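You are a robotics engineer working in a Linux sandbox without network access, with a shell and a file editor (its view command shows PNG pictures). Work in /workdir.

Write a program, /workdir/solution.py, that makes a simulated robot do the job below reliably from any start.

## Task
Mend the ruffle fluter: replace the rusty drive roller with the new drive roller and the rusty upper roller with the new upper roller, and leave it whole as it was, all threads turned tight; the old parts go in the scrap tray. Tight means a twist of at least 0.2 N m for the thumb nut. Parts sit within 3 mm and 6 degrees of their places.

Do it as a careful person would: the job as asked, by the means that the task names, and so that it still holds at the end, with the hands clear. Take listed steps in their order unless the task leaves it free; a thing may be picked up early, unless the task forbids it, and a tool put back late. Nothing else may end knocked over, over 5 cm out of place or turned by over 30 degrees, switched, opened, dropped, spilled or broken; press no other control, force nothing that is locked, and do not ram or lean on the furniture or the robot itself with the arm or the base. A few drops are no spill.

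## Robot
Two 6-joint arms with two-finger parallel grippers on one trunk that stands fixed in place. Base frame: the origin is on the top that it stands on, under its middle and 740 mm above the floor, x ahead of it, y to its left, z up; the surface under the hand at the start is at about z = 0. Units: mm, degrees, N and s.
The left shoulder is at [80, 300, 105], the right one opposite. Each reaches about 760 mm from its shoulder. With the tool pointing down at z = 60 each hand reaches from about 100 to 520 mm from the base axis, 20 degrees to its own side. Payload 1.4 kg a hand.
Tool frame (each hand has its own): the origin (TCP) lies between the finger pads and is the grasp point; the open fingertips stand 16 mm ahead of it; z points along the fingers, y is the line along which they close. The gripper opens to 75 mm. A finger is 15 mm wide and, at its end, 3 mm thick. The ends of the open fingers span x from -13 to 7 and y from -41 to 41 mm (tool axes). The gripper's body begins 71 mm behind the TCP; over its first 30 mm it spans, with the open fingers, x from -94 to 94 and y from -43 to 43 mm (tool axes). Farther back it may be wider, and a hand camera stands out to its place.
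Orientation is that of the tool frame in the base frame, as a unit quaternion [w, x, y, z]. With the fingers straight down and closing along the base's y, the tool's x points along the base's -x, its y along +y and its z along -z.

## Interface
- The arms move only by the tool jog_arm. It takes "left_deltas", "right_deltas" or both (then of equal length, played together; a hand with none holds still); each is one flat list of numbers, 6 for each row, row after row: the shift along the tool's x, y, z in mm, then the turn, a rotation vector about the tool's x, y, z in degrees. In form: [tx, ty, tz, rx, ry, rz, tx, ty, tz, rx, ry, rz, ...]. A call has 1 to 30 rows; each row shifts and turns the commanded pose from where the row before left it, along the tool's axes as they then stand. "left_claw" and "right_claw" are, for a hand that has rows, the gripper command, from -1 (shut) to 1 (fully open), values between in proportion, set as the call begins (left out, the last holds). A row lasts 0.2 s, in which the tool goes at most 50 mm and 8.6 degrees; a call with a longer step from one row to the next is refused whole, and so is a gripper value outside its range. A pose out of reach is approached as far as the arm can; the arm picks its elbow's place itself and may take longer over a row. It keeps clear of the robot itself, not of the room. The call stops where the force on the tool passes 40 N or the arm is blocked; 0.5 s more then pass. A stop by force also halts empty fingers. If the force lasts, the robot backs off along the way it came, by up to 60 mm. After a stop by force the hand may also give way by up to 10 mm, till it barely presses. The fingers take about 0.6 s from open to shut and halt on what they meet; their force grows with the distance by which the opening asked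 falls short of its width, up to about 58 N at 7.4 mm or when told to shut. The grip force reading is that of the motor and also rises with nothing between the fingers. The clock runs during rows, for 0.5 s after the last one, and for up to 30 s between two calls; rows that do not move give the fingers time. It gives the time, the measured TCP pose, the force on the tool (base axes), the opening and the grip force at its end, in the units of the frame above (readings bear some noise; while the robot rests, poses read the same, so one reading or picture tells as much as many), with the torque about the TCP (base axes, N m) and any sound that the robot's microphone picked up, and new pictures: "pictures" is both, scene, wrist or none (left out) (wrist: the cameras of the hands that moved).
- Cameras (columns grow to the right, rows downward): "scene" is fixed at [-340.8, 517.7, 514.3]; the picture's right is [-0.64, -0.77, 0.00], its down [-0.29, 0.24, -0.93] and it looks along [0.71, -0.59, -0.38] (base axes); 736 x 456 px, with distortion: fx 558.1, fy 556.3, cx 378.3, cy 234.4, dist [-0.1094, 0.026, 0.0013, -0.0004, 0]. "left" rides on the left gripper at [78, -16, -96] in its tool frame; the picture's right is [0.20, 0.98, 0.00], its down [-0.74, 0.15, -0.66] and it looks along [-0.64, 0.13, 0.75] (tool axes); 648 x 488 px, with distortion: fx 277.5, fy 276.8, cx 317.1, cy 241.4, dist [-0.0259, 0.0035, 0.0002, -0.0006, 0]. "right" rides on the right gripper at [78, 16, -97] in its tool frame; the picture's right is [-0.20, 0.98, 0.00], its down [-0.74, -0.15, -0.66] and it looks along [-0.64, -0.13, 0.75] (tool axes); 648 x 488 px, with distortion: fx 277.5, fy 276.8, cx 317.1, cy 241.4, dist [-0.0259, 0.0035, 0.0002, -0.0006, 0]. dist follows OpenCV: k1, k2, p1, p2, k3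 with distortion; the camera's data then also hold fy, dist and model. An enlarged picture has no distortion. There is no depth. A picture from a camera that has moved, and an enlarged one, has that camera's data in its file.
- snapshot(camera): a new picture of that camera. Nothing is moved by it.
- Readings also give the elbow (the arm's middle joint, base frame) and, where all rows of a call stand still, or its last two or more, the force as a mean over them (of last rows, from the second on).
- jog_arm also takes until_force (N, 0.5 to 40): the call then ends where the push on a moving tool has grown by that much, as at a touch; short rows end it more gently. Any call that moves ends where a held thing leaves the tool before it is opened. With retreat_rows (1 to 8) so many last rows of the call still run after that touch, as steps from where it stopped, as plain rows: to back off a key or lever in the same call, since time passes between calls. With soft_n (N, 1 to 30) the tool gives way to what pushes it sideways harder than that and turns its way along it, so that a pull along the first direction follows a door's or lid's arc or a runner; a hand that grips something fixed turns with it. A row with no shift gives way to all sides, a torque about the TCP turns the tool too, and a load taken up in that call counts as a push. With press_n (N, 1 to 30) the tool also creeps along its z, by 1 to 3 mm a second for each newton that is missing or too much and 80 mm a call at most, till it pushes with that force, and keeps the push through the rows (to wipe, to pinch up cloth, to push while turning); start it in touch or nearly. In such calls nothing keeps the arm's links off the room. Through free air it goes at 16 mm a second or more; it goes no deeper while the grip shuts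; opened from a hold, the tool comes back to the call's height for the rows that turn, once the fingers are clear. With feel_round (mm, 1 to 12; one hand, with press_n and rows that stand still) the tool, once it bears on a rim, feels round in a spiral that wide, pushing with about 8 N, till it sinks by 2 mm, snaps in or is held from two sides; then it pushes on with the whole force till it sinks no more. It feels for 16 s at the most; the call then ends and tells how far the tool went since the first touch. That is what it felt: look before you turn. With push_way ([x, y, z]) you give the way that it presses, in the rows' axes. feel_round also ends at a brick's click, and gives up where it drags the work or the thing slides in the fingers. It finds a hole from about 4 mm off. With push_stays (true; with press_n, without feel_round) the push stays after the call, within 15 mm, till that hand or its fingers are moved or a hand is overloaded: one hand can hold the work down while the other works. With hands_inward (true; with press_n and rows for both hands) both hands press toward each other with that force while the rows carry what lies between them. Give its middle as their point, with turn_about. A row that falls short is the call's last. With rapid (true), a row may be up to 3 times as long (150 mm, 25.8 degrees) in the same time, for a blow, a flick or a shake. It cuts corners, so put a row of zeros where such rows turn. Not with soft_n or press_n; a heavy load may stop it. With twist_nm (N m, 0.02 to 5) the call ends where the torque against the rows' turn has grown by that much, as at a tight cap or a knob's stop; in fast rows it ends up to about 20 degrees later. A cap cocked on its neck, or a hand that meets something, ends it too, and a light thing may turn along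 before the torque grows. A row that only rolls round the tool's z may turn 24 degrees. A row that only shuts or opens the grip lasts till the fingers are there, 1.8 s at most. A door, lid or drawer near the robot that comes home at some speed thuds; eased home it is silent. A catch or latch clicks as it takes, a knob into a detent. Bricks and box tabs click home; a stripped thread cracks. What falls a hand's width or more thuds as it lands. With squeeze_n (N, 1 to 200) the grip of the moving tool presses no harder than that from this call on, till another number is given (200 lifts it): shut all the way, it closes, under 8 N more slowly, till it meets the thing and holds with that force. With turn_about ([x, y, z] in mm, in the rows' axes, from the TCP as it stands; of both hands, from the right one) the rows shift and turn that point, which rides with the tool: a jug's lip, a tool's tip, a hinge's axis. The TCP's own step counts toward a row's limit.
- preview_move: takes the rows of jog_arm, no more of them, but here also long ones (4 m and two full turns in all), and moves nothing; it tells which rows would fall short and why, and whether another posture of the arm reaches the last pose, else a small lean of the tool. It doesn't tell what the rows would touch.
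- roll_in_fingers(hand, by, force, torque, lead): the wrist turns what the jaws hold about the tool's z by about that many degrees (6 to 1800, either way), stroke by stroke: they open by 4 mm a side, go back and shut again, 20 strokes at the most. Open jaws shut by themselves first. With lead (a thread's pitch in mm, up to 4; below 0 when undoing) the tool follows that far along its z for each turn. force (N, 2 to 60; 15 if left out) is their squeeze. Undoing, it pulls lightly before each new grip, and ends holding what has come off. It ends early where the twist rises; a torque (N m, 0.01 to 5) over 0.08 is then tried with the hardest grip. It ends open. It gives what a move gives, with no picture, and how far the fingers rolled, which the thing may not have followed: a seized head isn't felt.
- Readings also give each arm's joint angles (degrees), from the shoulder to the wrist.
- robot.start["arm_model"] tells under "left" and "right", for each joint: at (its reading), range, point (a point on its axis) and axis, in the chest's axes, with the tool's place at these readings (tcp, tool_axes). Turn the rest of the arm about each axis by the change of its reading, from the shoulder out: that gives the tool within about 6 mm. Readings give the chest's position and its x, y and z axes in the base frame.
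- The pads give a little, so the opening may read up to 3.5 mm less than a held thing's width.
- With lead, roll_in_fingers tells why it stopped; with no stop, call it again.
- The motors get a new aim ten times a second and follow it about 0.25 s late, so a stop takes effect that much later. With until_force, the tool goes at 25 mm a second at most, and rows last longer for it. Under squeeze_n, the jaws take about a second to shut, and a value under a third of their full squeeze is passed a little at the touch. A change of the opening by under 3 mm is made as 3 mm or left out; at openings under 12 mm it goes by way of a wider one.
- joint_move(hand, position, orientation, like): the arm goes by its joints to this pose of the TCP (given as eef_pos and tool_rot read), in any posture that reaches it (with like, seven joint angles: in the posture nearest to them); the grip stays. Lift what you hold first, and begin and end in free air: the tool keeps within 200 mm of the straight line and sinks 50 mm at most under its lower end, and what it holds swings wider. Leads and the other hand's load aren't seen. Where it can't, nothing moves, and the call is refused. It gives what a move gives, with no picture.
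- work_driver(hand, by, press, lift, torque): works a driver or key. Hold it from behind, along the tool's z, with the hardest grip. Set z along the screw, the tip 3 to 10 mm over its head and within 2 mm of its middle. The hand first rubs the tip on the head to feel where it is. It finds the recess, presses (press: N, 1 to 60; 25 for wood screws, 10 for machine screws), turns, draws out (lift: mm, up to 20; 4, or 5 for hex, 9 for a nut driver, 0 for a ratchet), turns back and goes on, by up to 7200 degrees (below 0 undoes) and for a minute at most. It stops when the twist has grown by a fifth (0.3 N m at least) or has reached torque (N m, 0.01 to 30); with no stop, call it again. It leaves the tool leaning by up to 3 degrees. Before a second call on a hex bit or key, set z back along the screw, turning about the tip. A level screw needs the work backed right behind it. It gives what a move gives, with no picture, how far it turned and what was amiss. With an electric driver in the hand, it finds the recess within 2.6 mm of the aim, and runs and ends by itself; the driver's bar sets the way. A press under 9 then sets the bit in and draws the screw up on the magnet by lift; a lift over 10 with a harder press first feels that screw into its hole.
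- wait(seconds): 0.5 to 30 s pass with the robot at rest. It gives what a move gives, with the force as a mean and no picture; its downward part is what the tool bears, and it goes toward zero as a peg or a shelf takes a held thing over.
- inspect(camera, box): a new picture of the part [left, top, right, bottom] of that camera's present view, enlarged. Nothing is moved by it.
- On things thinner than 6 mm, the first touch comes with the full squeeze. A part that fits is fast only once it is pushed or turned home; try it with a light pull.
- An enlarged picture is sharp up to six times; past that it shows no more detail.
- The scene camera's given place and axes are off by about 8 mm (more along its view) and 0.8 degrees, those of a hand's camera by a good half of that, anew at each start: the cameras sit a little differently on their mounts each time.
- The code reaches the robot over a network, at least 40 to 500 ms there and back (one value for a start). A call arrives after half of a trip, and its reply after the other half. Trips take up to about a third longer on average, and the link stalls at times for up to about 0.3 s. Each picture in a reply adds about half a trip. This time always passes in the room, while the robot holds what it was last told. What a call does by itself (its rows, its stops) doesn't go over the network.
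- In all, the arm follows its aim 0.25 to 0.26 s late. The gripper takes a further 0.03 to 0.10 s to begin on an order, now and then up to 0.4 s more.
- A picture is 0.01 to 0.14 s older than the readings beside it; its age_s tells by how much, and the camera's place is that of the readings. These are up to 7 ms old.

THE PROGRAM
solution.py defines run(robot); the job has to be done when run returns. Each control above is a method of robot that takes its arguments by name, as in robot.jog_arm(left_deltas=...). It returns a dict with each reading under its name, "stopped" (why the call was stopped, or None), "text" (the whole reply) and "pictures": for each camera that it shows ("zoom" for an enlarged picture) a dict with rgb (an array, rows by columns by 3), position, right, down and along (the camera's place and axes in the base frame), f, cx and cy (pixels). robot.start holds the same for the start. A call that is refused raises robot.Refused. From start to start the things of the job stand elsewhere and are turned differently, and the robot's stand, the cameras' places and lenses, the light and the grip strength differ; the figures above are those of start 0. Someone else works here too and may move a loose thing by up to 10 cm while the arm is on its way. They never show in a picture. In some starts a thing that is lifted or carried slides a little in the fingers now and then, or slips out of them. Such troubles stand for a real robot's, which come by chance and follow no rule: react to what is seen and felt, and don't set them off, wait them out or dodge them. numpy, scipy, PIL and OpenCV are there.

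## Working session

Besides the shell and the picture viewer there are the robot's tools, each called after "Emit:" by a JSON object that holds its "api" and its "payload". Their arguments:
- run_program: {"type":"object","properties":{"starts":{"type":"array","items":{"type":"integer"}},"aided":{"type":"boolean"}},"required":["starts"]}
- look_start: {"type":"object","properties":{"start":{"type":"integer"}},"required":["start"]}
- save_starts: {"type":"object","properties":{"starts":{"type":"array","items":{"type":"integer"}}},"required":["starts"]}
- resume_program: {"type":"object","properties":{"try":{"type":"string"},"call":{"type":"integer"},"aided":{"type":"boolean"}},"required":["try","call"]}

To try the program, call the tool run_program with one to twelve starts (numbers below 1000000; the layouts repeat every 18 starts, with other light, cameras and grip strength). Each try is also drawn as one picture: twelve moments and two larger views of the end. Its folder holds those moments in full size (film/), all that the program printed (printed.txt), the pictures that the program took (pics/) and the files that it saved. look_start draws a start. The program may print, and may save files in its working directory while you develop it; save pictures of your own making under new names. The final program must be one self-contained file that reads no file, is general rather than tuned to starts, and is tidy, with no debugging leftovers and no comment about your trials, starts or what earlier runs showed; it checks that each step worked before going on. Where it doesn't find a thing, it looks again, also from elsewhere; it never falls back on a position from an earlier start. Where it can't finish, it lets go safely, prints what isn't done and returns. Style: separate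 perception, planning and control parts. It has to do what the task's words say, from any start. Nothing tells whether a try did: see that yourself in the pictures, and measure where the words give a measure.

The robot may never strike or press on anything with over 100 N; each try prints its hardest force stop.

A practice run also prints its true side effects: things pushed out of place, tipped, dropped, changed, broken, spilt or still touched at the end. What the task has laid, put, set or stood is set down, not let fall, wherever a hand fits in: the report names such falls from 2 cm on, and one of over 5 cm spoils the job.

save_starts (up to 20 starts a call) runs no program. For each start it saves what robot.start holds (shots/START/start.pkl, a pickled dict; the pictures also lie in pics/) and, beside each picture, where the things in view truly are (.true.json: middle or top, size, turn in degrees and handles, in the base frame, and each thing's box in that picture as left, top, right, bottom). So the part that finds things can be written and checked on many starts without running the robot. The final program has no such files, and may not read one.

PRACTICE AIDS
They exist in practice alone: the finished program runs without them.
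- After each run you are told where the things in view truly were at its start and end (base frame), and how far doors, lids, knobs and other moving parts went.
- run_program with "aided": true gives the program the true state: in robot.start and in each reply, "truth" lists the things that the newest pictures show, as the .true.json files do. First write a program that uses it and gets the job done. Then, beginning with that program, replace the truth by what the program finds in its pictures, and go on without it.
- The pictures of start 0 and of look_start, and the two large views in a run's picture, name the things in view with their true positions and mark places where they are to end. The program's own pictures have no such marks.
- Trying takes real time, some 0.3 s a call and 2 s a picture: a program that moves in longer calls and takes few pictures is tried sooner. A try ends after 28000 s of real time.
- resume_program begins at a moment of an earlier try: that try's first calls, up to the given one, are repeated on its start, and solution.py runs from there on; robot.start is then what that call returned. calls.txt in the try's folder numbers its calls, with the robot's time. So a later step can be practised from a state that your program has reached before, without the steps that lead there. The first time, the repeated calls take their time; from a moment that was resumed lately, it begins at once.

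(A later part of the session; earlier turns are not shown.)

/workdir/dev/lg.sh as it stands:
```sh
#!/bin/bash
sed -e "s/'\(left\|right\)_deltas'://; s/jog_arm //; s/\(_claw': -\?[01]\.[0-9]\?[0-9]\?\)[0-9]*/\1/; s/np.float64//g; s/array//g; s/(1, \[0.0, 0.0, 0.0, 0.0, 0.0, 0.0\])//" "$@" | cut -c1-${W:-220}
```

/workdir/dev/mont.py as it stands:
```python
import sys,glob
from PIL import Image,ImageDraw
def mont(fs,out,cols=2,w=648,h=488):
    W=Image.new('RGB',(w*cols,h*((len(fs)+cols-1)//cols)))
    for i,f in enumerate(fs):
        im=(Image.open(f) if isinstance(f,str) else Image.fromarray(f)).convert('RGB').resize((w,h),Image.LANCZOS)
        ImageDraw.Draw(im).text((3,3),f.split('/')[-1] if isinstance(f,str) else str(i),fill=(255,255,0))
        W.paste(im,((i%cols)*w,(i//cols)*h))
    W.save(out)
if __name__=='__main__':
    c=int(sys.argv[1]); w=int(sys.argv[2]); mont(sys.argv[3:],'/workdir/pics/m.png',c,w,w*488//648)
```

```bash
cd /workdir; grep -n "!!" runs/022*/log.txt | cut -c1-170; awk '/> fit new upper/{f=1} f' runs/022_start5/log.txt | head -90 | W=190 dev/lg.sh
```

```text
runs/022_start5/log.txt:509:!! seat the new upper roller does not go into its place call 344
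runs/022_start5/log.txt:522:!! set_down the new upper roller does not get down call 349
runs/022_start5/log.txt:535:!! set_down the new upper roller does not get down call 354
runs/022_start5/log.txt:547:!! gauge the new upper roller is not to be seen in the hand call 358
runs/022_start5/log.txt:559:!! gauge the new upper roller is not to be seen in the hand call 362
runs/022_start5/log.txt:571:!! gauge the new upper roller is not to be seen in the hand call 366
runs/022_start5/log.txt:583:!! gauge the new upper roller is not to be seen in the hand call 370
runs/022_start5/log.txt:595:!! gauge the new upper roller is not to be seen in the hand call 374
runs/022_start5/log.txt:608:!! gauge the new upper roller is not to be seen in the hand call 378
runs/022_start5/log.txt:620:!! gauge the new upper roller is not to be seen in the hand call 382
runs/022_start5/log.txt:632:!! gauge the new upper roller is not to be seen in the hand call 386
runs/022_start5/log.txt:644:!! gauge the new upper roller is not to be seen in the hand call 390
runs/022_start5/log.txt:656:!! gauge the new upper roller is not to be seen in the hand call 394
runs/022_start5/log.txt:668:!! gauge the new upper roller is not to be seen in the hand call 398
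runs/022_start5/log.txt:680:!! gauge the new upper roller is not to be seen in the hand call 402
runs/022_start5/log.txt:692:!! gauge the new upper roller is not to be seen in the hand call 406
runs/022_start7/log.txt:592:!! seat the left thumb nut does not go into its place call 393
>> fit new upper roller
>>> pick new upper roller ([0.0, 0.0, 80.0, 0.0, 0.0, 0.0])
>>>> reach_for new upper roller ([0.0, 0.0, 80.0, 0.0, 0.0, 0.0])
  = transfer (left,[-0.0, 1.0, 5.9, 122.0, 122.0, -10.7],[0.0, 0.0, 80.0, -0.0, 0.0, 0.0],True)
  #284 t552.8 {'left_claw': 0.28,  } -> p[268.2, -36.2, 144.2] F[-0.7, 1.8, -0.7] M[-0.03, 0.01, 0.01] op48.5 g0.1  
  #285 t557.6 { (20, [309.2, 98.9, -8.5, -5.0, -0.4, -34.1])} -> p[286.0, 273.1, 85.3] F[1.3, -0.8, 2.2] M[0.06, 0.07, 0.04] op48.5 g0.0  
  fit73 score 0.76 n216 f420 d[ 1.1  3.3 -0.2  0.   0.   0. ] sd[0.1 0.2 0.6 0.3 0.3 0.1] 1.2s
  = spot new upper roller True [23.4, 327.4, 35.0, 0.0, 0.1, 34.3]  err[-0.6, 3.4, 0.0] tilt90 
  #287 t560.8 { (4, [13.7, 4.9, 42.8, -0.5, 0.8, -0.1])} -> p[283.6, 276.9, 39.4] F[-0.5, -0.5, 2.4] M[-0.01, 0.08, 0.06] op48.5 g0.0  
  fit74 score 0.70 n212 f351 d[ 0.4  0.4 -0.5  0.1  0.1 -0. ] sd[0.1 0.3 0.4 0.3 0.3 0.1] 0.4s
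  = spot new upper roller True [23.7, 327.8, 35.0, 0.0, 0.1, 34.3]  err[-0.3, 3.8, -0.0] tilt90 
  #289 t562.9 {'left_claw': -1.0,  } -> p[282.9, 277.0, 39.1] F[0.1, -0.4, 3.4] M[-0.02, 0.09, 0.04] op27.4 g58.0  
>>>> lift left new upper roller
  #290 t564.1 { (2, [-5.0, -0.6, -22.4, -0.7, -0.7, 0.2])} -> p[278.0, 277.0, 50.1] F[-3.8, 0.1, -6.4] M[-0.03, -0.07, 0.02] op27.4 g57.5  
>>> seat left new upper roller [0.0, 0.0, 80.0, -0.0, 0.0, 0.0] 2.0
>>>> hover left new upper roller [0.0, 0.0, 130.0, -0.0, 0.0, 0.0]
  #291 t569.3 { (22, [-314.4, -119.7, -9.6, 6.9, 2.7, 33.3])} -> p[265.8, -36.6, 133.9] F[1.8, -3.4, 1.4] M[0.08, 0.04, 0.0] op27.4 g58.1  
  fit75 score 0.76 n189 f342 d[ 0.5 -0.7 -1.5  1.1  0.   0.1] sd[0.2 0.2 0.5 0.4 0.6 0.2] 0.4s
  fit76 score 0.74 n190 f342 d[ 0.5 -0.7 -1.6  1.2  0.   0.1] sd[0.2 0.2 0.4 0.3 0.6 0.2] 1.1s
  = gauge new upper roller True [0.5, -0.3, 127.2, 1.7, -0.1, 0.5]  err[1.5, 1.7, 2.2] tilt92 grip [-0.6, 0.1, 7.0, -121.1, -121.4, 11.9]
  #293 t572.4 { (2, [3.4, 1.2, 9.1, -0.3, -2.8, 1.0])} -> p[267.6, -35.3, 111.6] F[4.1, -7.8, -0.2] M[0.08, 0.05, 0.05] op27.4 g58.1  
  fit77 score 0.83 n233 f278 d[-0.4 -0.5  1.  -0.2  0.1  0.1] sd[0.1 0.3 0.2 0.1 0.1 0.1] 0.6s
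  fit78 score 0.80 n171 f346 d[-0.3 -0.   2.  -1.4 -0.  -0.1] sd[0.2 0.3 0.6 0.5 0.6 0.2] 0.4s
  = gauge new upper roller True [0.3, 0.2, 105.4, 0.0, 0.1, -0.5]  err[-0.7, 0.2, 3.4] tilt92 grip [-1.0, -0.2, 5.1, -121.8, -122.3, 10.5]
  #296 t575.4 { (1, [-0.5, -0.4, -2.2, -0.2, 0.0, -0.4])} -> p[267.7, -35.2, 111.6] F[0.6, -2.1, -3.4] M[0.05, 0.0, 0.03] op27.4 g58.1  
  #297 t576.4 { (1, [-0.3, -0.7, -2.0, -0.1, -0.0, -0.4])} -> p[267.4, -35.1, 113.6] F[2.1, -2.2, -3.2] M[0.03, -0.02, -0.02] op27.4 g57.9  
  #298 t577.9 { (4, [2.4, 0.3, 13.8, -0.3, 0.6, -0.1])} -> p[267.0, -35.8, 104.5] F[1.9, -3.6, -1.8] M[0.05, 0.06, -0.06] op27.4 g57.8  
  #299 t579.5 { (4, [1.3, 0.9, 9.0, -0.3, 0.2, 0.6])} -> p[266.2, -35.3, 95.3] F[3.2, -4.9, -0.6] M[0.06, 0.1, 0.03] op27.4 g58.2  
  #300 t581.1 { (4, [1.6, 0.6, 11.8, 0.5, 0.2, 0.4])} -> p[266.5, -35.4, 89.7] F[3.9, -6.4, 2.9] M[-0.1, 0.0, 0.05] op27.4 g57.8  
  #301 t582.5 { (3, [1.9, -0.1, 8.9, 0.2, 0.9, -1.0])} -> p[265.8, -36.4, 89.0] F[2.2, -2.4, 5.0] M[-0.19, 0.05, -0.02] op27.4 g58.3  
  #302 t583.9 { (3, [-4.8, -2.1, -38.9, 0.5, -0.1, 0.7])} -> p[266.2, -34.2, 118.7] F[-5.1, 9.4, -7.1] M[-0.04, -0.01, 0.02] op27.4 g57.9  
  fit79 score 0.85 n232 f278 d[ 0.6 -0.3  0.4 -0.1 -0.   0.1] sd[0.1 0.3 0.2 0.1 0.1 0.1] 0.7s
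  fit80 score 0.82 n168 f340 d[ 0.1 -0.2 -0.4 -0.4  0.  -0.1] sd[0.2 0.2 0.6 0.5 0.6 0.2] 0.4s
  = gauge new upper roller True [-0.7, 1.1, 112.5, -0.6, -0.1, -0.8]  err[-0.7, 0.1, 2.5] tilt91 grip [-1.1, -0.0, 5.5, -121.8, -122.6, 10.1]
  #305 t587.1 { (1, [-0.4, 1.0, 4.0, -0.0, 0.6, -0.8])} -> p[266.6, -34.3, 115.0] F[-5.1, 8.9, -7.0] M[-0.07, -0.01, -0.04] op27.4 g58.0  
  #306 t588.7 { (4, [1.0, -0.2, 9.4, -0.8, -0.5, -0.2])} -> p[266.9, -35.6, 102.6] F[2.9, -3.6, -1.0] M[0.03, 0.07, -0.04] op27.4 g58.0  
  #307 t590.2 { (4, [0.4, 0.6, 7.9, -0.4, -0.7, 0.6])} -> p[265.8, -36.7, 92.8] F[2.8, -4.0, -0.9] M[0.05, 0.13, -0.02] op27.4 g57.9  
  #308 t591.9 { (4, [2.0, 2.0, 9.5, 0.2, -0.2, 0.3])} -> p[266.6, -36.4, 88.9] F[1.4, -1.9, 0.6] M[-0.08, 0.03, 0.02] op27.4 g58.0  
  #309 t593.2 { (3, [-2.9, -2.2, -30.6, 0.5, 1.4, -0.5])} -> p[267.4, -34.5, 118.5] F[-2.4, 2.1, -4.3] M[-0.07, 0.02, 0.06] op27.4 g57.7  
  fit81 score 0.85 n235 f278 d[ 0.9 -0.   0.1 -0.1 -0.1  0.2] sd[0.1 0.3 0.2 0.1 0.1 0.1] 0.7s
  fit82 score 0.81 n167 f340 d[-0.1  0.1  0.3 -0.3 -0.  -0. ] sd[0.2 0.2 0.7 0.6 0.6 0.2] 0.4s
  = gauge new upper roller True [-0.5, 0.6, 112.3, -0.5, -0.2, -0.3]  err[-0.5, -0.4, 2.3] tilt91 grip [-1.1, -0.2, 5.2, -122.0, -122.8, 9.8]
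  #312 t596.4 { (1, [-0.0, 0.7, 3.8, 0.1, 0.4, -0.3])} -> p[266.8, -35.0, 114.8] F[0.4, -0.4, -2.9] M[0.01, 0.1, -0.03] op27.4 g57.8  
  #313 t598.0 { (4, [1.4, 1.8, 12.1, -0.3, -0.5, -0.3])} -> p[268.0, -35.8, 101.7] F[0.4, -3.2, -1.0] M[0.05, 0.04, -0.03] op27.4 g58.0  
  #314 t599.6 { (4, [0.1, -0.2, 6.5, -0.6, -0.9, 0.1])} -> p[266.7, -36.5, 92.4] F[2.5, -4.8, -1.0] M[0.04, 0.13, -0.05] op27.4 g57.6  
  #315 t601.2 { (4, [2.4, 2.3, 10.9, 0.1, 0.2, 0.4])} -> p[267.3, -36.2, 89.2] F[2.1, -4.9, 2.4] M[-0.1, -0.02, -0.04] op27.4 g58.2  
  #316 t602.6 { (3, [-3.2, -2.3, -32.7, 0.6, 1.0, -0.4])} -> p[267.6, -35.3, 116.3] F[-3.9, 6.0, -5.2] M[-0.11, 0.0, 0.0] op27.4 g57.9  
  fit83 score 0.85 n234 f278 d[ 0.2  0.   0.3 -0.  -0.   0.1] sd[0.1 0.3 0.2 0.1 0.1 0.1] 0.7s
  fit84 score 0.80 n163 f339 d[-0.5  0.5  1.5 -0.3 -0.  -0.1] sd[0.2 0.3 0.8 0.7 0.6 0.2] 0.4s
  = gauge new upper roller True [-0.4, 0.3, 112.1, -0.7, -0.4, -0.2]  err[-1.4, 0.3, 4.1] tilt91 grip [-0.8, -0.6, 3.6, -122.0, -123.1, 9.5]
  #319 t605.7 { (1, [0.1, 0.6, 3.4, 0.3, 0.6, -0.3])} -> p[267.8, -35.0, 114.8] F[-3.0, 5.6, -3.9] M[-0.03, 0.04, -0.03] op27.4 g58.5  
  #320 t606.7 { (1, [-0.3, 0.5, 1.7, 0.0, 0.1, -0.0])} -> p[267.8, -35.0, 114.8] F[-1.6, 1.6, -2.6] M[0.0, 0.09, -0.01] op27.4 g58.3  
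  #321 t607.7 { (1, [-0.3, 0.5, 1.7, 0.0, 0.1, -0.0])} -> p[268.2, -35.1, 113.7] F[-4.0, 7.2, -4.8] M[-0.07, 0.02, -0.06] op27.4 g57.7  
  #322 t609.3 { (4, [0.5, 0.0, 6.6, -0.6, -1.1, -0.0])} -> p[269.0, -36.4, 103.1] F[1.8, -3.0, 0.3] M[0.03, 0.02, -0.05] op27.4 g57.7  
  #323 t610.9 { (4, [0.2, 0.3, 7.2, -0.3, -0.5, 0.5])} -> p[267.1, -36.6, 93.6] F[2.2, -4.3, -0.6] M[0.05, 0.17, -0.03] op27.4 g58.3  
  #324 t612.5 { (4, [1.2, -0.2, 9.5, 0.0, -0.0, -0.8])} -> p[266.6, -36.8, 90.3] F[2.4, -4.2, 3.0] M[-0.08, 0.08, -0.16] op27.4 g58.3  
  #325 t614.1 { (3, [-2.6, -1.9, -28.5, 0.7, 1.3, -0.1])} -> p[266.7, -36.1, 114.8] F[-6.3, 10.6, -7.5] M[-0.08, 0.01, -0.07] op27.4 g57.5  
  fit85 score 0.85 n226 f278 d[-0.5  0.1 -0.7  0.1  0.1 -0. ] sd[0.1 0.2 0.2 0.1 0.1 0.1] 0.7s
  fit86 score 0.82 n168 f336 d[ 0.5 -0.6 -1.3 -0.4  0.  -0. ] sd[0.2 0.3 0.6 0.5 0.6 0.2] 0.4s
  = gauge new upper roller True [-0.4, -0.8, 109.5, -0.9, 0.3, -0.2]  err[-0.4, 0.2, 3.5] tilt91 grip [-1.2, -0.2, 5.0, -122.2, -123.3, 9.0]
  #328 t617.2 { (1, [0.8, 0.4, 1.1, -0.3, 0.8, -0.1])} -> p[268.8, -34.6, 113.7] F[-4.7, 6.6, -6.6] M[-0.07, 0.02, -0.08] op27.4 g57.9  
  #329 t618.2 { (1, [-0.4, -1.2, 0.0, 0.2, -0.2, 0.5])} -> p[268.2, -35.5, 115.3] F[2.4, -4.0, -0.1] M[0.12, 0.03, -0.02] op27.4 g58.6  
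  #330 t619.2 { (1, [0.4, -0.9, 1.4, 0.1, -0.2, 0.4])} -> p[268.4, -35.0, 113.3] F[2.2, -3.1, 0.2] M[0.07, 0.06, 0.04] op27.4 g57.7  
  #331 t620.2 { (1, [-0.4, -1.0, -0.4, 0.0, -0.4, 0.3])} -> p[267.7, -35.3, 113.6] F[1.2, -2.4, -0.5] M[0.05, 0.05, 0.03] op27.4 g57.6  
  #332 t621.8 { (4, [0.4, -1.5, 9.5, 0.2, -0.5, 0.1])} -> p[265.1, -36.0, 99.8] F[3.1, -4.5, -1.8] M[0.07, 0.06, -0.03] op27.4 g58.2  
  #333 t623.4 { (4, [3.4, 3.8, 13.4, -0.2, 0.0, -0.4])} -> p[266.8, -35.3, 91.4] F[2.7, -6.6, 2.6] M[-0.03, -0.01, 0.01] op27.4 g58.2  
  #334 t624.8 { (3, [1.6, 1.1, 7.2, -0.2, 0.0, -0.6])} -> p[266.8, -35.4, 90.1] F[4.7, -5.6, 6.3] M[-0.27, 0.02, -0.02] op27.4 g57.7  
  #335 t626.2 { (3, [-3.0, -3.2, -30.4, 0.8, 1.3, -0.5])} -> p[267.0, -33.1, 113.5] F[-3.3, 5.8, -5.7] M[-0.04, 0.01, 0.0] op27.4 g58.2  
  fit87 score 0.79 n254 f278 d[-0.4 -0.3  0.3 -0.  -0.  -0.1] sd[0.1 0.2 0.2 0.1 0.1 0.1] 0.8s
  fit88 score 0.79 n165 f337 d[ 0.1 -0.1 -0.3 -0.4  0.   0. ] sd[0.2 0.2 0.6 0.5 0.6 0.2] 0.6s
  = gauge new upper roller True [-0.2, 1.9, 107.1, -0.1, 0.3, 0.4]  err[-0.2, -0.1, 3.1] tilt92 grip [-1.2, -0.1, 5.3, -122.5, -123.5, 8.6]
  #338 t629.4 { (1, [-1.7, 0.1, -0.6, -0.3, 0.1, 0.4])} -> p[267.5, -34.6, 114.6] F[-3.4, 5.8, -5.1] M[-0.02, 0.02, 0.01] op27.4 g57.2  
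  #339 t630.4 { (1, [-0.5, -0.4, 0.3, -0.2, -0.2, 0.5])} -> p[267.8, -35.4, 114.6] F[-3.6, 5.7, -5.2] M[-0.05, 0.06, 0.0] op27.4 g57.6  
  #340 t631.4 { (1, [0.2, -0.8, 0.2, -0.2, -0.1, 0.5])} -> p[267.4, -35.7, 114.6] F[0.3, -1.3, -1.4] M[0.01, 0.06, 0.02] op27.4 g58.0  
  #341 t632.7 { (1, [0.2, -0.8, 0.2, -0.1, -0.2, 0.1])} -> p[266.3, -35.4, 111.2] F[4.9, -8.6, -0.3] M[0.11, 0.07, 0.06] op27.4 g57.8  
  #342 t634.3 { (4, [0.6, 0.3, 12.1, -0.2, -0.3, 0.1])} -> p[265.0, -35.9, 98.2] F[3.8, -4.5, -1.3] M[0.02, 0.11, 0.05] op27.4 g58.4  
  #343 t635.9 { (4, [3.2, 3.6, 12.6, -0.3, 0.1, -0.1])} -> p[266.5, -35.5, 90.7] F[3.0, -4.4, 2.5] M[-0.14, 0.05, 0.02] op27.4 g57.8  
  #344 t637.3 { (3, [1.5, -0.5, 11.7, 0.9, 0.6, -1.0])} -> p[266.7, -35.3, 88.9] F[1.1, -4.0, 4.9] M[-0.24, -0.03, -0.03] op27.6 g57.6  
!! seat the new upper roller does not go into its place call 344
>> free_hand
  #345 t638.3 { (1, [-1.3, -2.1, -11.3, -0.2, -0.4, 0.7])} -> p[266.1, -35.4, 89.7] F[0.9, -3.5, -0.1] M[0.01, 0.01, 0.05] op27.4 g58.7  
>>> lift left new upper roller
  #346 t639.9 { (4, [-2.4, -2.3, -26.4, 0.4, 0.7, -0.1])} -> p[265.0, -33.4, 115.8] F[-5.6, 9.3, -7.6] M[-0.11, 0.03, 0.01] op27.4 g58.1  
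>>> refuge left new upper roller
>>> set_down left new upper roller [-120.0, 120.0, 13.9, 0.0, 0.0, 0.0]
>>>> hover left new upper roller [-120.0, 120.0, 38.9, 0.0, 0.0, 0.0]
  #347 t644.3 { (17, [123.3, -114.7, 57.0, -0.8, 0.8, -0.1])} -> p[144.9, 80.5, 51.4] F[1.3, -3.3, 6.0] M[0.38, 0.03, -0.01] op27.6 g58.3  
  fit89 score 0.75 n193 f336 d[ 0.2  0.3 -1.7  5.6  0.1  0.3] sd[0.2 0.2 0.5 0.4 0.6 0.2] 0.5s
  fit90 score 0.78 n196 f336 d[ 0.5 -0.7 -3.2  5.3  0.1  0.1] sd[0.2 0.2 0.4 0.3 0.6 0.2] 1.4s
  = gauge new upper roller True [-120.8, 115.3, 42.9, 4.5, -0.4, 0.5]  err[2.2, -1.7, -1.1] tilt95 grip [-1.5, 0.4, 8.6, -119.7, -120.4, 14.0]
```

```bash
cd /workdir && sed -n 522,548p runs/022_start5/log.txt | W=190 dev/lg.sh; echo; sed -n 505,640p runs/022_start7/log.txt | grep -v "^  fit" | W=170 dev/lg.sh
```

```text
!! set_down the new upper roller does not get down call 349
>> free_hand
  #350 t650.2 { (1, [-10.9, -3.4, -27.0, -0.2, -2.3, -0.3])} -> p[144.0, 79.4, 47.3] F[-1.2, 0.9, 4.9] M[0.28, 0.01, -0.02] op27.6 g57.7  
>>> lift left new upper roller
  #351 t651.5 { (2, [-7.0, -0.9, -21.9, -0.5, -1.1, 0.2])} -> p[141.4, 88.0, 54.6] F[-1.3, 2.3, -7.4] M[-0.1, 0.01, -0.03] op27.6 g58.2  
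>>> refuge left new upper roller
>>> set_down left new upper roller [-120.0, 120.0, 13.9, 0.0, 0.0, 0.0]
>>>> hover left new upper roller [-120.0, 120.0, 38.9, 0.0, 0.0, 0.0]
  #352 t652.8 { (1, [1.4, 8.0, 14.9, -0.4, 2.8, -0.3])} -> p[146.9, 82.3, 48.2] F[-2.9, 3.7, -0.4] M[-0.07, 0.03, -0.03] op27.6 g57.9  
  fit91 score 0.65 n193 f353 d[ 0.2 -2.3  0.   7.7  0.  -0. ] sd[0.3 0.4 0.6 0.6 0.6 0.3] 0.5s
  fit92 score 0.65 n194 f353 d[ 0.4 -1.9 -0.5  8.5  0.1  0.3] sd[0.2 0.4 0.4 0.4 0.6 0.2] 1.5s
  = gauge new upper roller True [-119.4, 114.5, 41.5, 7.0, -0.0, -0.1]  err[0.6, -4.5, -1.5] tilt99 grip [-3.7, 0.7, 9.1, -115.3, -116.0, 21.4]
  #354 t657.6 { (8, [16.5, -1.9, 31.0, 0.5, -8.2, 0.5])} -> p[153.6, 70.5, 32.4] F[-1.2, 0.7, 11.5] M[0.29, -0.02, -0.06] op27.6 g58.4  
!! set_down the new upper roller does not get down call 354
>> free_hand
  #355 t658.6 { (1, [-23.5, 6.4, -12.8, -1.3, -3.8, 1.0])} -> p[152.8, 70.0, 33.3] F[-1.7, 0.0, -2.8] M[0.03, 0.04, 0.02] op27.6 g58.4  
>>> lift left new upper roller
  #356 t659.8 { (2, [-9.2, -0.2, -18.2, -0.3, -0.7, 0.2])} -> p[151.6, 75.0, 45.6] F[0.8, -0.6, -6.8] M[-0.07, 0.03, 0.01] op27.6 g57.8  
>>> refuge left new upper roller
>>> set_down left new upper roller [-120.0, 120.0, 13.9, 0.0, 0.0, 0.0]
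>>>> hover left new upper roller [-120.0, 120.0, 38.9, 0.0, 0.0, 0.0]
  #357 t663.7 { (14, [11.3, -5.8, 8.3, 1.4, 5.5, -1.5])} -> p[145.9, 89.3, 43.7] F[-1.5, -0.1, 1.0] M[0.13, 0.02, 0.05] op27.6 g58.3  
  fit93 score 0.30 n196 f369 d[ 0.1  0.4 -0.3  0.9  0.  -0.1] sd[0.4 1.4 1.1 1.  0.6 0.4] 0.5s
  fit94 score 0.41 n168 f369 d[-0.2 -0.8  6.8 17.9  0.1  0.3] sd[0.4 1.1 0.4 0.4 0.6 0.3] 1.5s
  = gauge new upper roller False [-118.6, 121.4, 38.9, 0.4, -0.3, 0.7]  err[1.4, -4.6, -2.1] tilt113 grip [-3.7, 0.7, 9.1, -115.3, -116.0, 21.4]
!! gauge the new upper roller is not to be seen in the hand call 358
>> free_hand

  #329 t560.9 { (1, [0.7, -0.4, -1.9, -0.2, -0.1, 0.5])} -> p[264.7, -3.4, 134.4] F[-5.2, -7.3, -4.9] M[-0.01, -0.11, 0.06] op15.5 g51.0  
  #330 t561.9 { (1, [0.2, -0.0, -2.2, 0.3, -0.0, 0.1])} -> p[264.9, -2.7, 137.1] F[1.8, 2.1, -0.5] M[0.01, 0.06, 0.06] op15.5 g51.2  
  #331 t562.7 { (1, [0.9, 0.2, -0.2, 0.0, 0.1, 0.2])} -> p[265.0, -3.1, 136.9] F[1.3, 0.8, -0.2] M[-0.02, -0.01, 0.03] op15.5 g51.3  
  #332 t564.2 { (4, [1.3, -1.2, 8.1, 1.1, -0.3, -0.8])} -> p[265.2, -3.3, 124.1] F[3.6, 6.8, 1.1] M[-0.06, 0.05, -0.01] op15.5 g50.3  
  #333 t565.6 { (4, [0.8, -0.3, 12.8, -0.0, -0.1, -0.1])} -> p[265.9, -2.9, 113.7] F[0.9, 3.4, 1.2] M[-0.04, 0.01, -0.06] op15.5 g51.0  
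  = seat yoke None [0.9, 0.9, 88.6, 0.3, -0.1, -0.1]  err[0.9, 0.8, -1.4] tilt1 grip [-0.3, -1.4, 25.2, 125.4, -124.7, -6.4]
>>> let_go right yoke [0.0, 0.0, 89.0, 0.0, 0.0, 0.0]
  #334 t566.4 { (1, [-1.4, 1.2, 1.4, -0.6, 0.2, 0.4])} -> p[264.6, -2.3, 114.1] F[3.9, 5.4, 2.2] M[0.0, 0.07, 0.02] op15.5 g50.2  
  #335 t567.5 {'right_claw': -0.09,  } -> p[264.8, -2.5, 114.0] F[1.8, 3.9, 1.8] M[-0.01, -0.01, 0.03] op33.7 g0.0  
  #336 t568.8 { (3, [-2.9, 2.1, -50.6, 1.7, -1.9, -0.2])} -> p[265.2, -4.6, 159.7] F[-2.5, -3.2, -3.2] M[0.07, -0.04, -0.02] op33.7 g0.2  
>>> check_seat right yoke
  = spot yoke True [0.3, 0.7, 88.7, 0.7, 0.0, 0.2]  err[0.3, 0.6, -0.3] tilt0 
CHECKPOINT 10 call 338
>> screw_on left thumb nut
>>> pick left thumb nut ([-21.0, 74.0, 95.0, 0.0, 0.0, 0.0])
>>>> reach_for left thumb nut ([-21.0, 74.0, 95.0, 0.0, 0.0, 0.0])
  = transfer (left,[-0.1, 0.1, 40.5, 67.8, 163.7, -1.8],[-21.0, 74.0, 95.0, -0.0, 0.0, 0.0],True)
>>>>>> withdraw right
  #339 t575.0 { (22, [349.0, -259.5, -51.7, 12.2, 6.1, 90.7])} -> p[260.6, -400.0, 184.6] F[3.4, 0.0, 2.1] M[0.08, -0.03, 0.06] op33.7 g0.1  
  #340 t575.8 {'left_claw': 0.21,  } -> p[255.9, 395.0, 177.4] F[-0.8, -0.3, -1.2] M[-0.01, 0.0, -0.04] op45.5 g0.0  
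  #341 t581.7 { (26, [-17.2, -281.3, 94.2, 5.0, 3.2, 60.9])} -> p[157.2, 154.0, 87.4] F[-0.7, 2.7, -0.7] M[0.03, 0.01, -0.05] op45.5 g0.1  
  = spot left thumb nut True [-110.0, 140.5, 0.0, -0.0, -0.0, -15.0]  err[-0.0, -0.4, 0.0] tilt0 
  #343 t583.4 { (4, [0.7, -0.5, 45.1, 1.2, -0.1, 0.6])} -> p[156.2, 155.0, 41.9] F[-1.5, 0.6, 2.2] M[0.1, 0.0, 0.06] op45.5 g0.0  
  = spot left thumb nut True [-110.6, 139.8, -0.0, -0.0, -0.0, -15.0]  err[-0.6, -1.2, -0.0] tilt0 
  #345 t584.7 { (1, [-0.6, -1.6, -0.1, 0.1, 0.3, -0.1])} -> p[154.7, 155.3, 40.7] F[-0.2, 1.8, 0.5] M[0.03, -0.04, 0.0] op45.5 g0.1  
  #346 t585.5 { (1, [-1.1, -0.8, -1.4, -0.2, -0.3, -0.2])} -> p[154.1, 155.0, 40.7] F[0.2, 2.5, -1.4] M[0.03, -0.02, -0.1] op45.5 g0.1  
  #347 t586.3 { (1, [-1.2, -0.5, -1.4, -0.2, -0.3, -0.2])} -> p[153.2, 154.2, 40.8] F[0.3, 2.0, -1.5] M[0.04, -0.05, -0.05] op45.5 g0.0  
  #348 t587.9 {'left_claw': -1.0,  } -> p[153.0, 154.1, 40.8] F[0.0, 0.6, 0.0] M[0.05, 0.01, -0.03] op24.8 g50.8  
>>>> lift left left thumb nut
  #349 t588.9 { (2, [2.2, -0.6, -18.3, -0.0, -0.4, 0.0])} -> p[152.5, 154.5, 56.1] F[1.1, 0.3, -3.7] M[-0.06, -0.07, -0.06] op24.8 g51.1  
>>> seat left left thumb nut [-21.0, 74.0, 101.0, -0.0, 0.0, 0.0] 2.5
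>>>> hover left left thumb nut [-21.0, 74.0, 134.0, -0.0, 0.0, 0.0]
  #350 t592.0 { (12, [-110.0, 32.2, -104.1, -2.0, -2.7, -15.3])} -> p[241.8, 86.9, 175.1] F[-1.4, 1.2, -2.3] M[-0.02, -0.02, -0.06] op24.8 g50.8  
  = gauge left thumb nut True [-19.1, 71.8, 134.6, -4.0, -3.4, 0.1]  err[0.9, 1.0, -1.5] tilt4 grip [-1.1, 0.4, 40.2, -68.4, -165.2, 0.9]
  #352 t593.3 { (2, [0.9, -0.9, 17.9, -0.5, 5.3, 0.3])} -> p[242.2, 86.1, 158.5] F[-3.1, 3.7, -2.2] M[-0.01, -0.04, -0.01] op24.8 g51.3  
  = gauge left thumb nut True [-21.1, 73.0, 117.3, -0.2, -0.4, -0.1]  err[-0.2, 0.1, 0.3] tilt1 grip [-1.4, 0.5, 40.5, -68.3, -165.1, 1.1]
  #355 t596.1 { (1, [0.1, 0.7, 4.6, 0.1, 0.4, -0.1])} -> p[241.5, 86.5, 155.2] F[0.8, -0.6, 1.5] M[0.03, 0.04, -0.01] op24.8 g51.2  
  #356 t597.0 { (1, [-0.8, 0.7, 2.2, 0.2, 0.0, -0.2])} -> p[240.9, 86.5, 152.9] F[-3.4, 3.4, -2.3] M[0.05, -0.03, -0.06] op24.8 g50.8  
  #357 t597.9 { (1, [-1.2, 1.1, 0.1, 0.0, -0.3, -0.1])} -> p[242.1, 87.1, 151.6] F[0.0, 0.0, 0.8] M[0.07, 0.06, -0.01] op24.8 g51.0  
  #358 t598.7 { (1, [-0.8, 0.4, -1.1, 0.1, -0.5, -0.0])} -> p[244.2, 86.1, 151.2] F[-0.9, 2.1, -1.5] M[0.01, 0.02, 0.0] op24.8 g50.6  
  #359 t600.1 { (4, [1.2, -1.2, 9.3, -0.2, -1.0, 0.4])} -> p[244.0, 84.9, 147.5] F[3.5, -3.7, 6.5] M[0.03, 0.03, -0.02] op24.8 g51.1  
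  #360 t601.1 { (1, [0.4, -0.1, -12.9, -0.1, 1.5, -0.1])} -> p[243.1, 86.9, 152.7] F[-5.5, 5.8, -4.6] M[0.0, -0.09, 0.06] op24.8 g51.2  
  = gauge left thumb nut True [-19.6, 74.1, 111.5, 0.4, 0.3, 0.3]  err[-0.5, 0.9, -0.5] tilt2 grip [-1.4, 0.5, 40.7, -68.2, -164.8, 1.2]
  #363 t604.0 { (1, [1.2, -0.8, -0.2, 0.1, -0.4, 0.2])} -> p[243.6, 86.1, 152.7] F[-0.7, 0.8, -1.6] M[-0.01, -0.02, -0.04] op24.8 g51.5  
  #364 t604.8 { (1, [1.6, -0.5, -0.4, -0.0, -0.4, 0.2])} -> p[242.9, 86.2, 152.5] F[2.6, -1.6, 1.2] M[-0.01, 0.01, 0.02] op24.8 g50.3  
  #365 t605.7 { (1, [1.1, -0.4, -0.6, 0.0, -0.4, 0.1])} -> p[241.9, 86.4, 152.2] F[5.1, -2.3, 1.2] M[0.01, 0.04, 0.01] op24.8 g51.4  
  #366 t607.1 { (4, [-3.6, -0.6, 12.5, -0.1, -0.7, 0.3])} -> p[242.9, 84.4, 147.5] F[3.2, -2.2, 5.8] M[-0.03, 0.04, 0.02] op24.8 g51.4  
  #367 t607.9 { (1, [0.2, -0.1, -12.4, -0.1, 1.5, -0.2])} -> p[240.8, 86.9, 154.2] F[-1.1, 1.6, -2.4] M[-0.07, 0.03, 0.0] op24.8 g50.5  
  = gauge left thumb nut True [-21.6, 74.2, 112.8, 0.2, 0.0, -0.1]  err[-0.6, 0.1, -0.2] tilt1 grip [-1.4, 0.5, 40.8, -68.2, -164.7, 1.3]
  #370 t611.5 { (4, [-1.3, 1.6, 11.7, 0.5, -1.2, -0.5])} -> p[242.5, 85.5, 147.2] F[2.9, -4.5, 6.9] M[0.03, 0.01, 0.01] op24.8 g51.0  
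  #371 t612.7 { (3, [-1.3, 1.7, 10.1, -0.4, 0.8, -0.4])} -> p[242.9, 85.5, 146.8] F[2.6, -3.1, 11.9] M[-0.04, -0.11, -0.02] op24.8 g51.5  
  #372 t613.8 { (1, [1.7, -0.2, -22.4, -0.0, 0.2, 0.3])} -> p[242.5, 88.1, 155.6] F[-5.2, 5.0, -5.8] M[-0.03, -0.04, 0.02] op24.8 g50.9  
  = gauge left thumb nut True [-20.5, 74.7, 114.2, 0.0, 0.0, 0.2]  err[-0.5, 0.7, 0.2] tilt1 grip [-1.4, 0.5, 40.8, -68.2, -164.7, 1.3]
  #375 t616.8 { (1, [-0.1, -0.7, 2.0, -0.0, -0.0, 0.2])} -> p[242.8, 86.9, 154.9] F[-1.5, 1.2, -2.1] M[0.02, -0.01, 0.0] op24.8 g51.0  
  #376 t617.6 { (1, [0.6, -0.2, 1.2, -0.1, -0.2, 0.1])} -> p[243.1, 86.4, 154.4] F[2.7, -3.6, 2.4] M[0.1, 0.04, 0.01] op24.8 g51.3  
  #377 t618.4 { (1, [0.7, -0.2, 0.9, 0.0, -0.0, 0.0])} -> p[243.3, 86.6, 153.7] F[1.6, -1.0, 1.7] M[0.02, 0.01, 0.02] op24.8 g51.1  
  #378 t619.9 { (4, [-1.1, -2.0, 7.4, 0.2, -1.2, 0.1])} -> p[243.4, 85.0, 147.8] F[4.5, -3.8, 5.3] M[0.0, 0.08, -0.01] op24.8 g51.2  
  #379 t621.3 { (4, [-0.7, 0.8, 9.5, -0.1, 0.9, 0.3])} -> p[242.9, 85.4, 146.8] F[1.5, 1.0, 7.8] M[-0.14, -0.06, 0.0] op24.8 g50.7  
  #380 t622.1 { (1, [1.1, -0.5, -20.5, 0.8, 0.7, -0.5])} -> p[242.4, 87.1, 151.8] F[-5.0, 4.6, -5.4] M[0.0, -0.09, 0.01] op24.8 g51.5  
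  = gauge left thumb nut True [-20.6, 73.8, 110.5, 0.1, 0.1, -0.0]  err[-0.6, 0.8, -0.5] tilt1 grip [-1.4, 0.4, 40.7, -68.2, -164.8, 1.2]
  #383 t625.0 { (1, [0.5, -0.1, -1.2, 0.0, -0.1, -0.0])} -> p[242.4, 86.0, 153.0] F[-4.7, 5.9, -5.3] M[-0.02, -0.09, -0.05] op24.8 g51.0  
  #384 t625.9 { (1, [1.0, 0.4, -0.3, -0.1, -0.1, -0.1])} -> p[242.7, 86.3, 153.4] F[0.9, -1.6, -1.5] M[0.02, -0.07, -0.05] op24.8 g51.3  
  #385 t626.7 { (1, [1.0, 0.1, 0.1, -0.0, 0.0, -0.1])} -> p[242.8, 86.3, 153.3] F[0.5, -0.1, -1.1] M[0.01, -0.08, -0.03] op24.8 g50.8  
  #386 t627.5 { (1, [1.0, 0.1, -0.0, -0.0, -0.0, -0.1])} -> p[242.4, 87.0, 153.6] F[0.6, -1.2, -0.6] M[-0.02, -0.09, -0.05] op24.8 g50.9  
  #387 t629.0 { (4, [-3.3, 0.5, 11.3, -0.5, -1.3, 0.1])} -> p[242.4, 85.0, 147.6] F[4.0, -2.5, 5.1] M[0.01, 0.03, 0.0] op24.8 g51.5  
  #388 t630.4 { (4, [-1.7, 1.0, 11.4, 0.0, 1.2, 0.2])} -> p[242.6, 85.2, 147.2] F[2.7, -1.7, 11.0] M[-0.05, -0.09, -0.04] op24.8 g50.5  
  #389 t631.2 { (1, [1.7, 0.0, -22.4, 0.1, 0.2, 0.4])} -> p[242.1, 87.2, 154.0] F[-4.6, 5.5, -4.5] M[0.0, -0.03, -0.01] op24.8 g50.9  
  = gauge left thumb nut True [-20.6, 73.8, 112.5, 0.3, 0.2, -0.2]  err[-0.5, 0.7, -0.5] tilt1 grip [-1.4, 0.4, 40.8, -68.1, -164.6, 1.3]
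  #392 t634.7 { (4, [-0.0, -0.5, 10.1, 0.2, -1.8, -0.8])} -> p[243.7, 85.2, 147.5] F[4.8, -3.4, 4.8] M[0.11, 0.02, -0.03] op24.8 g51.2  
  #393 t636.2 { (4, [-1.5, 0.7, 11.8, -0.4, 1.2, -0.2])} -> p[243.5, 85.4, 146.8] F[2.8, -2.5, 11.2] M[-0.07, -0.08, -0.04] op24.8 g50.8  
!! seat the left thumb nut does not go into its place call 393
>> free_hand
  #394 t637.0 { (1, [-0.4, -2.5, -14.9, 0.5, -2.1, 0.9])} -> p[241.8, 84.3, 147.6] F[4.5, -2.7, 2.7] M[0.07, 0.06, 0.0] op24.8 g51.1  
>>> lift left left thumb nut
  #395 t638.0 { (2, [0.2, -0.3, -15.0, -0.0, 0.7, -0.0])} -> p[242.9, 83.9, 163.0] F[-0.2, 1.8, -1.9] M[0.0, -0.02, -0.01] op24.8 g51.3  
>>> refuge left left thumb nut
>>> set_down left left thumb nut [-120.0, 110.0, 0.0, 0.0, 0.0, -15.0]
>>>> hover left left thumb nut [-120.0, 110.0, 25.0, 0.0, 0.0, -15.0]
  #396 t641.1 { (11, [99.0, -49.3, 92.6, 1.0, 2.1, 15.6])} -> p[145.0, 122.8, 67.3] F[0.1, -0.2, 2.1] M[0.07, 0.07, 0.03] op24.8 g50.9  
  = gauge left thumb nut True [-120.0, 104.7, 25.4, -0.9, -0.8, -15.8]  err[0.8, -4.0, -0.6] tilt0 grip [-2.3, 0.4, 41.5, -68.3, -165.1, 0.9]
  #398 t643.5 { (7, [1.3, 2.2, 31.2, 0.7, 0.8, -1.2])} -> p[145.6, 125.4, 41.0] F[-0.2, -0.9, 8.6] M[-0.14, -0.16, 0.05] op24.8 g50.7  
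>>>> let_go left left thumb nut [-120.0, 110.0, 0.0, 0.0, 0.0, -15.0]
  #399 t644.3 { (1, [-3.2, -0.9, -9.5, -0.1, -1.0, -0.0])} -> p[144.3, 125.3, 41.5] F[-0.2, 5.5, -3.5] M[-0.02, -0.01, -0.1] op24.8 g50.6  
  #400 t645.5 {'left_claw': 0.15,  } -> p[145.2, 125.2, 41.5] F[-1.4, 0.5, -0.8] M[-0.02, 0.0, -0.02] op43.9 g0.1  
  #401 t647.0 { (4, [0.6, -1.1, -49.5, 0.0, -0.6, 0.0])} -> p[146.2, 124.0, 85.8] F[-0.8, 1.0, -2.9] M[-0.06, -0.05, 0.01] op43.9 g0.0  
  = spot left thumb nut True [-121.0, 109.7, 0.0, -0.0, -0.0, -15.0]  err[-0.0, -2.3, 0.0] tilt0 
  #403 t648.1 {'left_claw': 0.19,  } -> p[146.2, 123.7, 85.8] F[-0.4, 0.4, -3.7] M[-0.07, -0.05, -0.04] op43.9 g0.0  
  #404 t649.9 { (5, [0.4, -1.3, -58.0, -0.0, 0.4, -0.0])} -> p[147.5, 124.5, 146.3] F[-1.4, 3.8, -4.5] M[-0.11, 0.01, -0.03] op43.9 g0.0  
>> screw_on left thumb nut
>>> pick left thumb nut ([-21.0, 74.0, 95.0, 0.0, 0.0, 0.0])
>>>> reach_for left thumb nut ([-21.0, 74.0, 95.0, 0.0, 0.0, 0.0])
  = transfer (left,[-0.1, 0.1, 40.5, 67.8, 163.7, -1.8],[-21.0, 74.0, 95.0, 0.0, -0.0, 0.0],True)
  #405 t650.7 {'left_claw': 0.21,  } -> p[147.6, 124.3, 146.5] F[-0.9, 1.0, -2.8] M[-0.04, -0.02, 0.03] op43.9 g0.1  
  #406 t652.0 { (3, [-0.3, 0.6, 65.3, -0.8, -0.4, -0.2])} -> p[145.8, 121.3, 88.6] F[1.1, -2.2, 3.3] M[0.05, 0.04, -0.04] op43.9 g0.0  
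  = spot left thumb nut True [-120.9, 111.0, 0.0, -0.0, -0.0, -15.0]  err[0.1, -1.0, 0.0] tilt0 
  #408 t653.8 { (4, [2.4, 4.4, 46.7, -0.1, 0.4, 0.5])} -> p[144.9, 126.6, 40.9] F[-0.1, -1.6, 3.1] M[0.03, 0.05, 0.08] op43.9 g0.1  
  = spot left thumb nut True [-120.9, 110.1, 0.0, -0.0, -0.0, -15.0]  err[0.1, -1.9, 0.0] tilt0 
  #410 t654.9 { (1, [-2.7, 0.5, -0.5, -0.1, 0.0, 0.3])} -> p[144.8, 128.0, 37.8] F[-2.6, 3.2, -1.5] M[-0.01, 0.05, 0.05] op43.9 g0.3  
  #411 t655.7 { (1, [-3.5, -0.1, -3.6, 0.1, -1.0, 0.1])} -> p[146.0, 126.7, 38.7] F[-0.2, 0.4, -1.1] M[0.0, 0.05, 0.02] op43.9 g0.1  
  #412 t656.5 { (1, [-2.1, -0.4, -2.7, 0.1, -0.7, -0.0])} -> p[147.6, 123.8, 40.5] F[0.8, -2.2, -1.8] M[0.0, 0.1, -0.01] op43.9 g0.0  
  #413 t658.1 {'left_claw': -1.0,  } -> p[148.1, 123.9, 40.6] F[-0.4, -0.1, -0.3] M[0.03, 0.02, 0.0] op24.8 g51.3  
>>>> lift left left thumb nut
  #414 t659.1 { (2, [3.0, -0.1, -16.0, -0.0, 0.7, -0.0])} -> p[147.7, 124.6, 55.3] F[0.5, -0.6, -4.3] M[-0.05, -0.03, 0.01] op24.8 g51.4  
>>> seat left left thumb nut [-21.0, 74.0, 101.0, 0.0, -0.0, 0.0] 2.5
>>>> hover left left thumb nut [-21.0, 74.0, 134.0, 0.0, -0.0, 0.0]
  #415 t662.0 { (11, [-89.6, 58.0, -107.9, -1.3, -2.8, -15.8])} -> p[245.6, 87.3, 172.8] F[-3.5, 3.2, -4.0] M[-0.03, 0.0, -0.05] op24.8 g50.3  
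  = gauge left thumb nut True [-19.5, 74.7, 133.4, -3.2, -3.4, 0.4]  err[-0.5, 0.6, -0.7] tilt4 grip [2.4, -0.5, 39.3, -68.6, -164.9, 0.7]
  #417 t663.3 { (2, [-0.9, -2.9, 18.3, 0.8, 5.1, 0.9])} -> p[246.9, 83.5, 156.1] F[0.4, -2.3, 1.3] M[0.03, -0.02, 0.08] op24.8 g51.0  
  = gauge left thumb nut True [-19.9, 72.7, 116.5, -0.9, -0.8, -0.1]  err[-1.1, 1.0, 0.5] tilt2 grip [2.5, -0.4, 39.1, -68.8, -165.2, 0.3]
  #420 t666.3 { (1, [0.6, 0.1, 3.7, -0.0, 1.1, -0.1])} -> p[246.6, 83.4, 152.1] F[-2.0, 1.1, -1.3] M[0.02, -0.09, 0.05] op24.8 g51.5  
  #421 t667.1 { (1, [1.1, 0.2, 0.1, 0.0, 0.1, -0.1])} -> p[247.0, 83.5, 152.1] F[-0.4, -1.4, 0.1] M[0.03, -0.08, 0.02] op24.8 g50.6  
  #422 t668.0 { (1, [1.2, 0.1, 0.1, -0.1, -0.0, -0.1])} -> p[246.9, 84.3, 151.6] F[0.5, -1.6, 0.6] M[0.05, -0.06, 0.07] op24.8 g51.2  
```

```bash
cd /workdir && python3 dev/mont.py 3 500 runs/022_start5/fits/{075,078,084,089,092,094}.jpg
```

```text
(no output)
```

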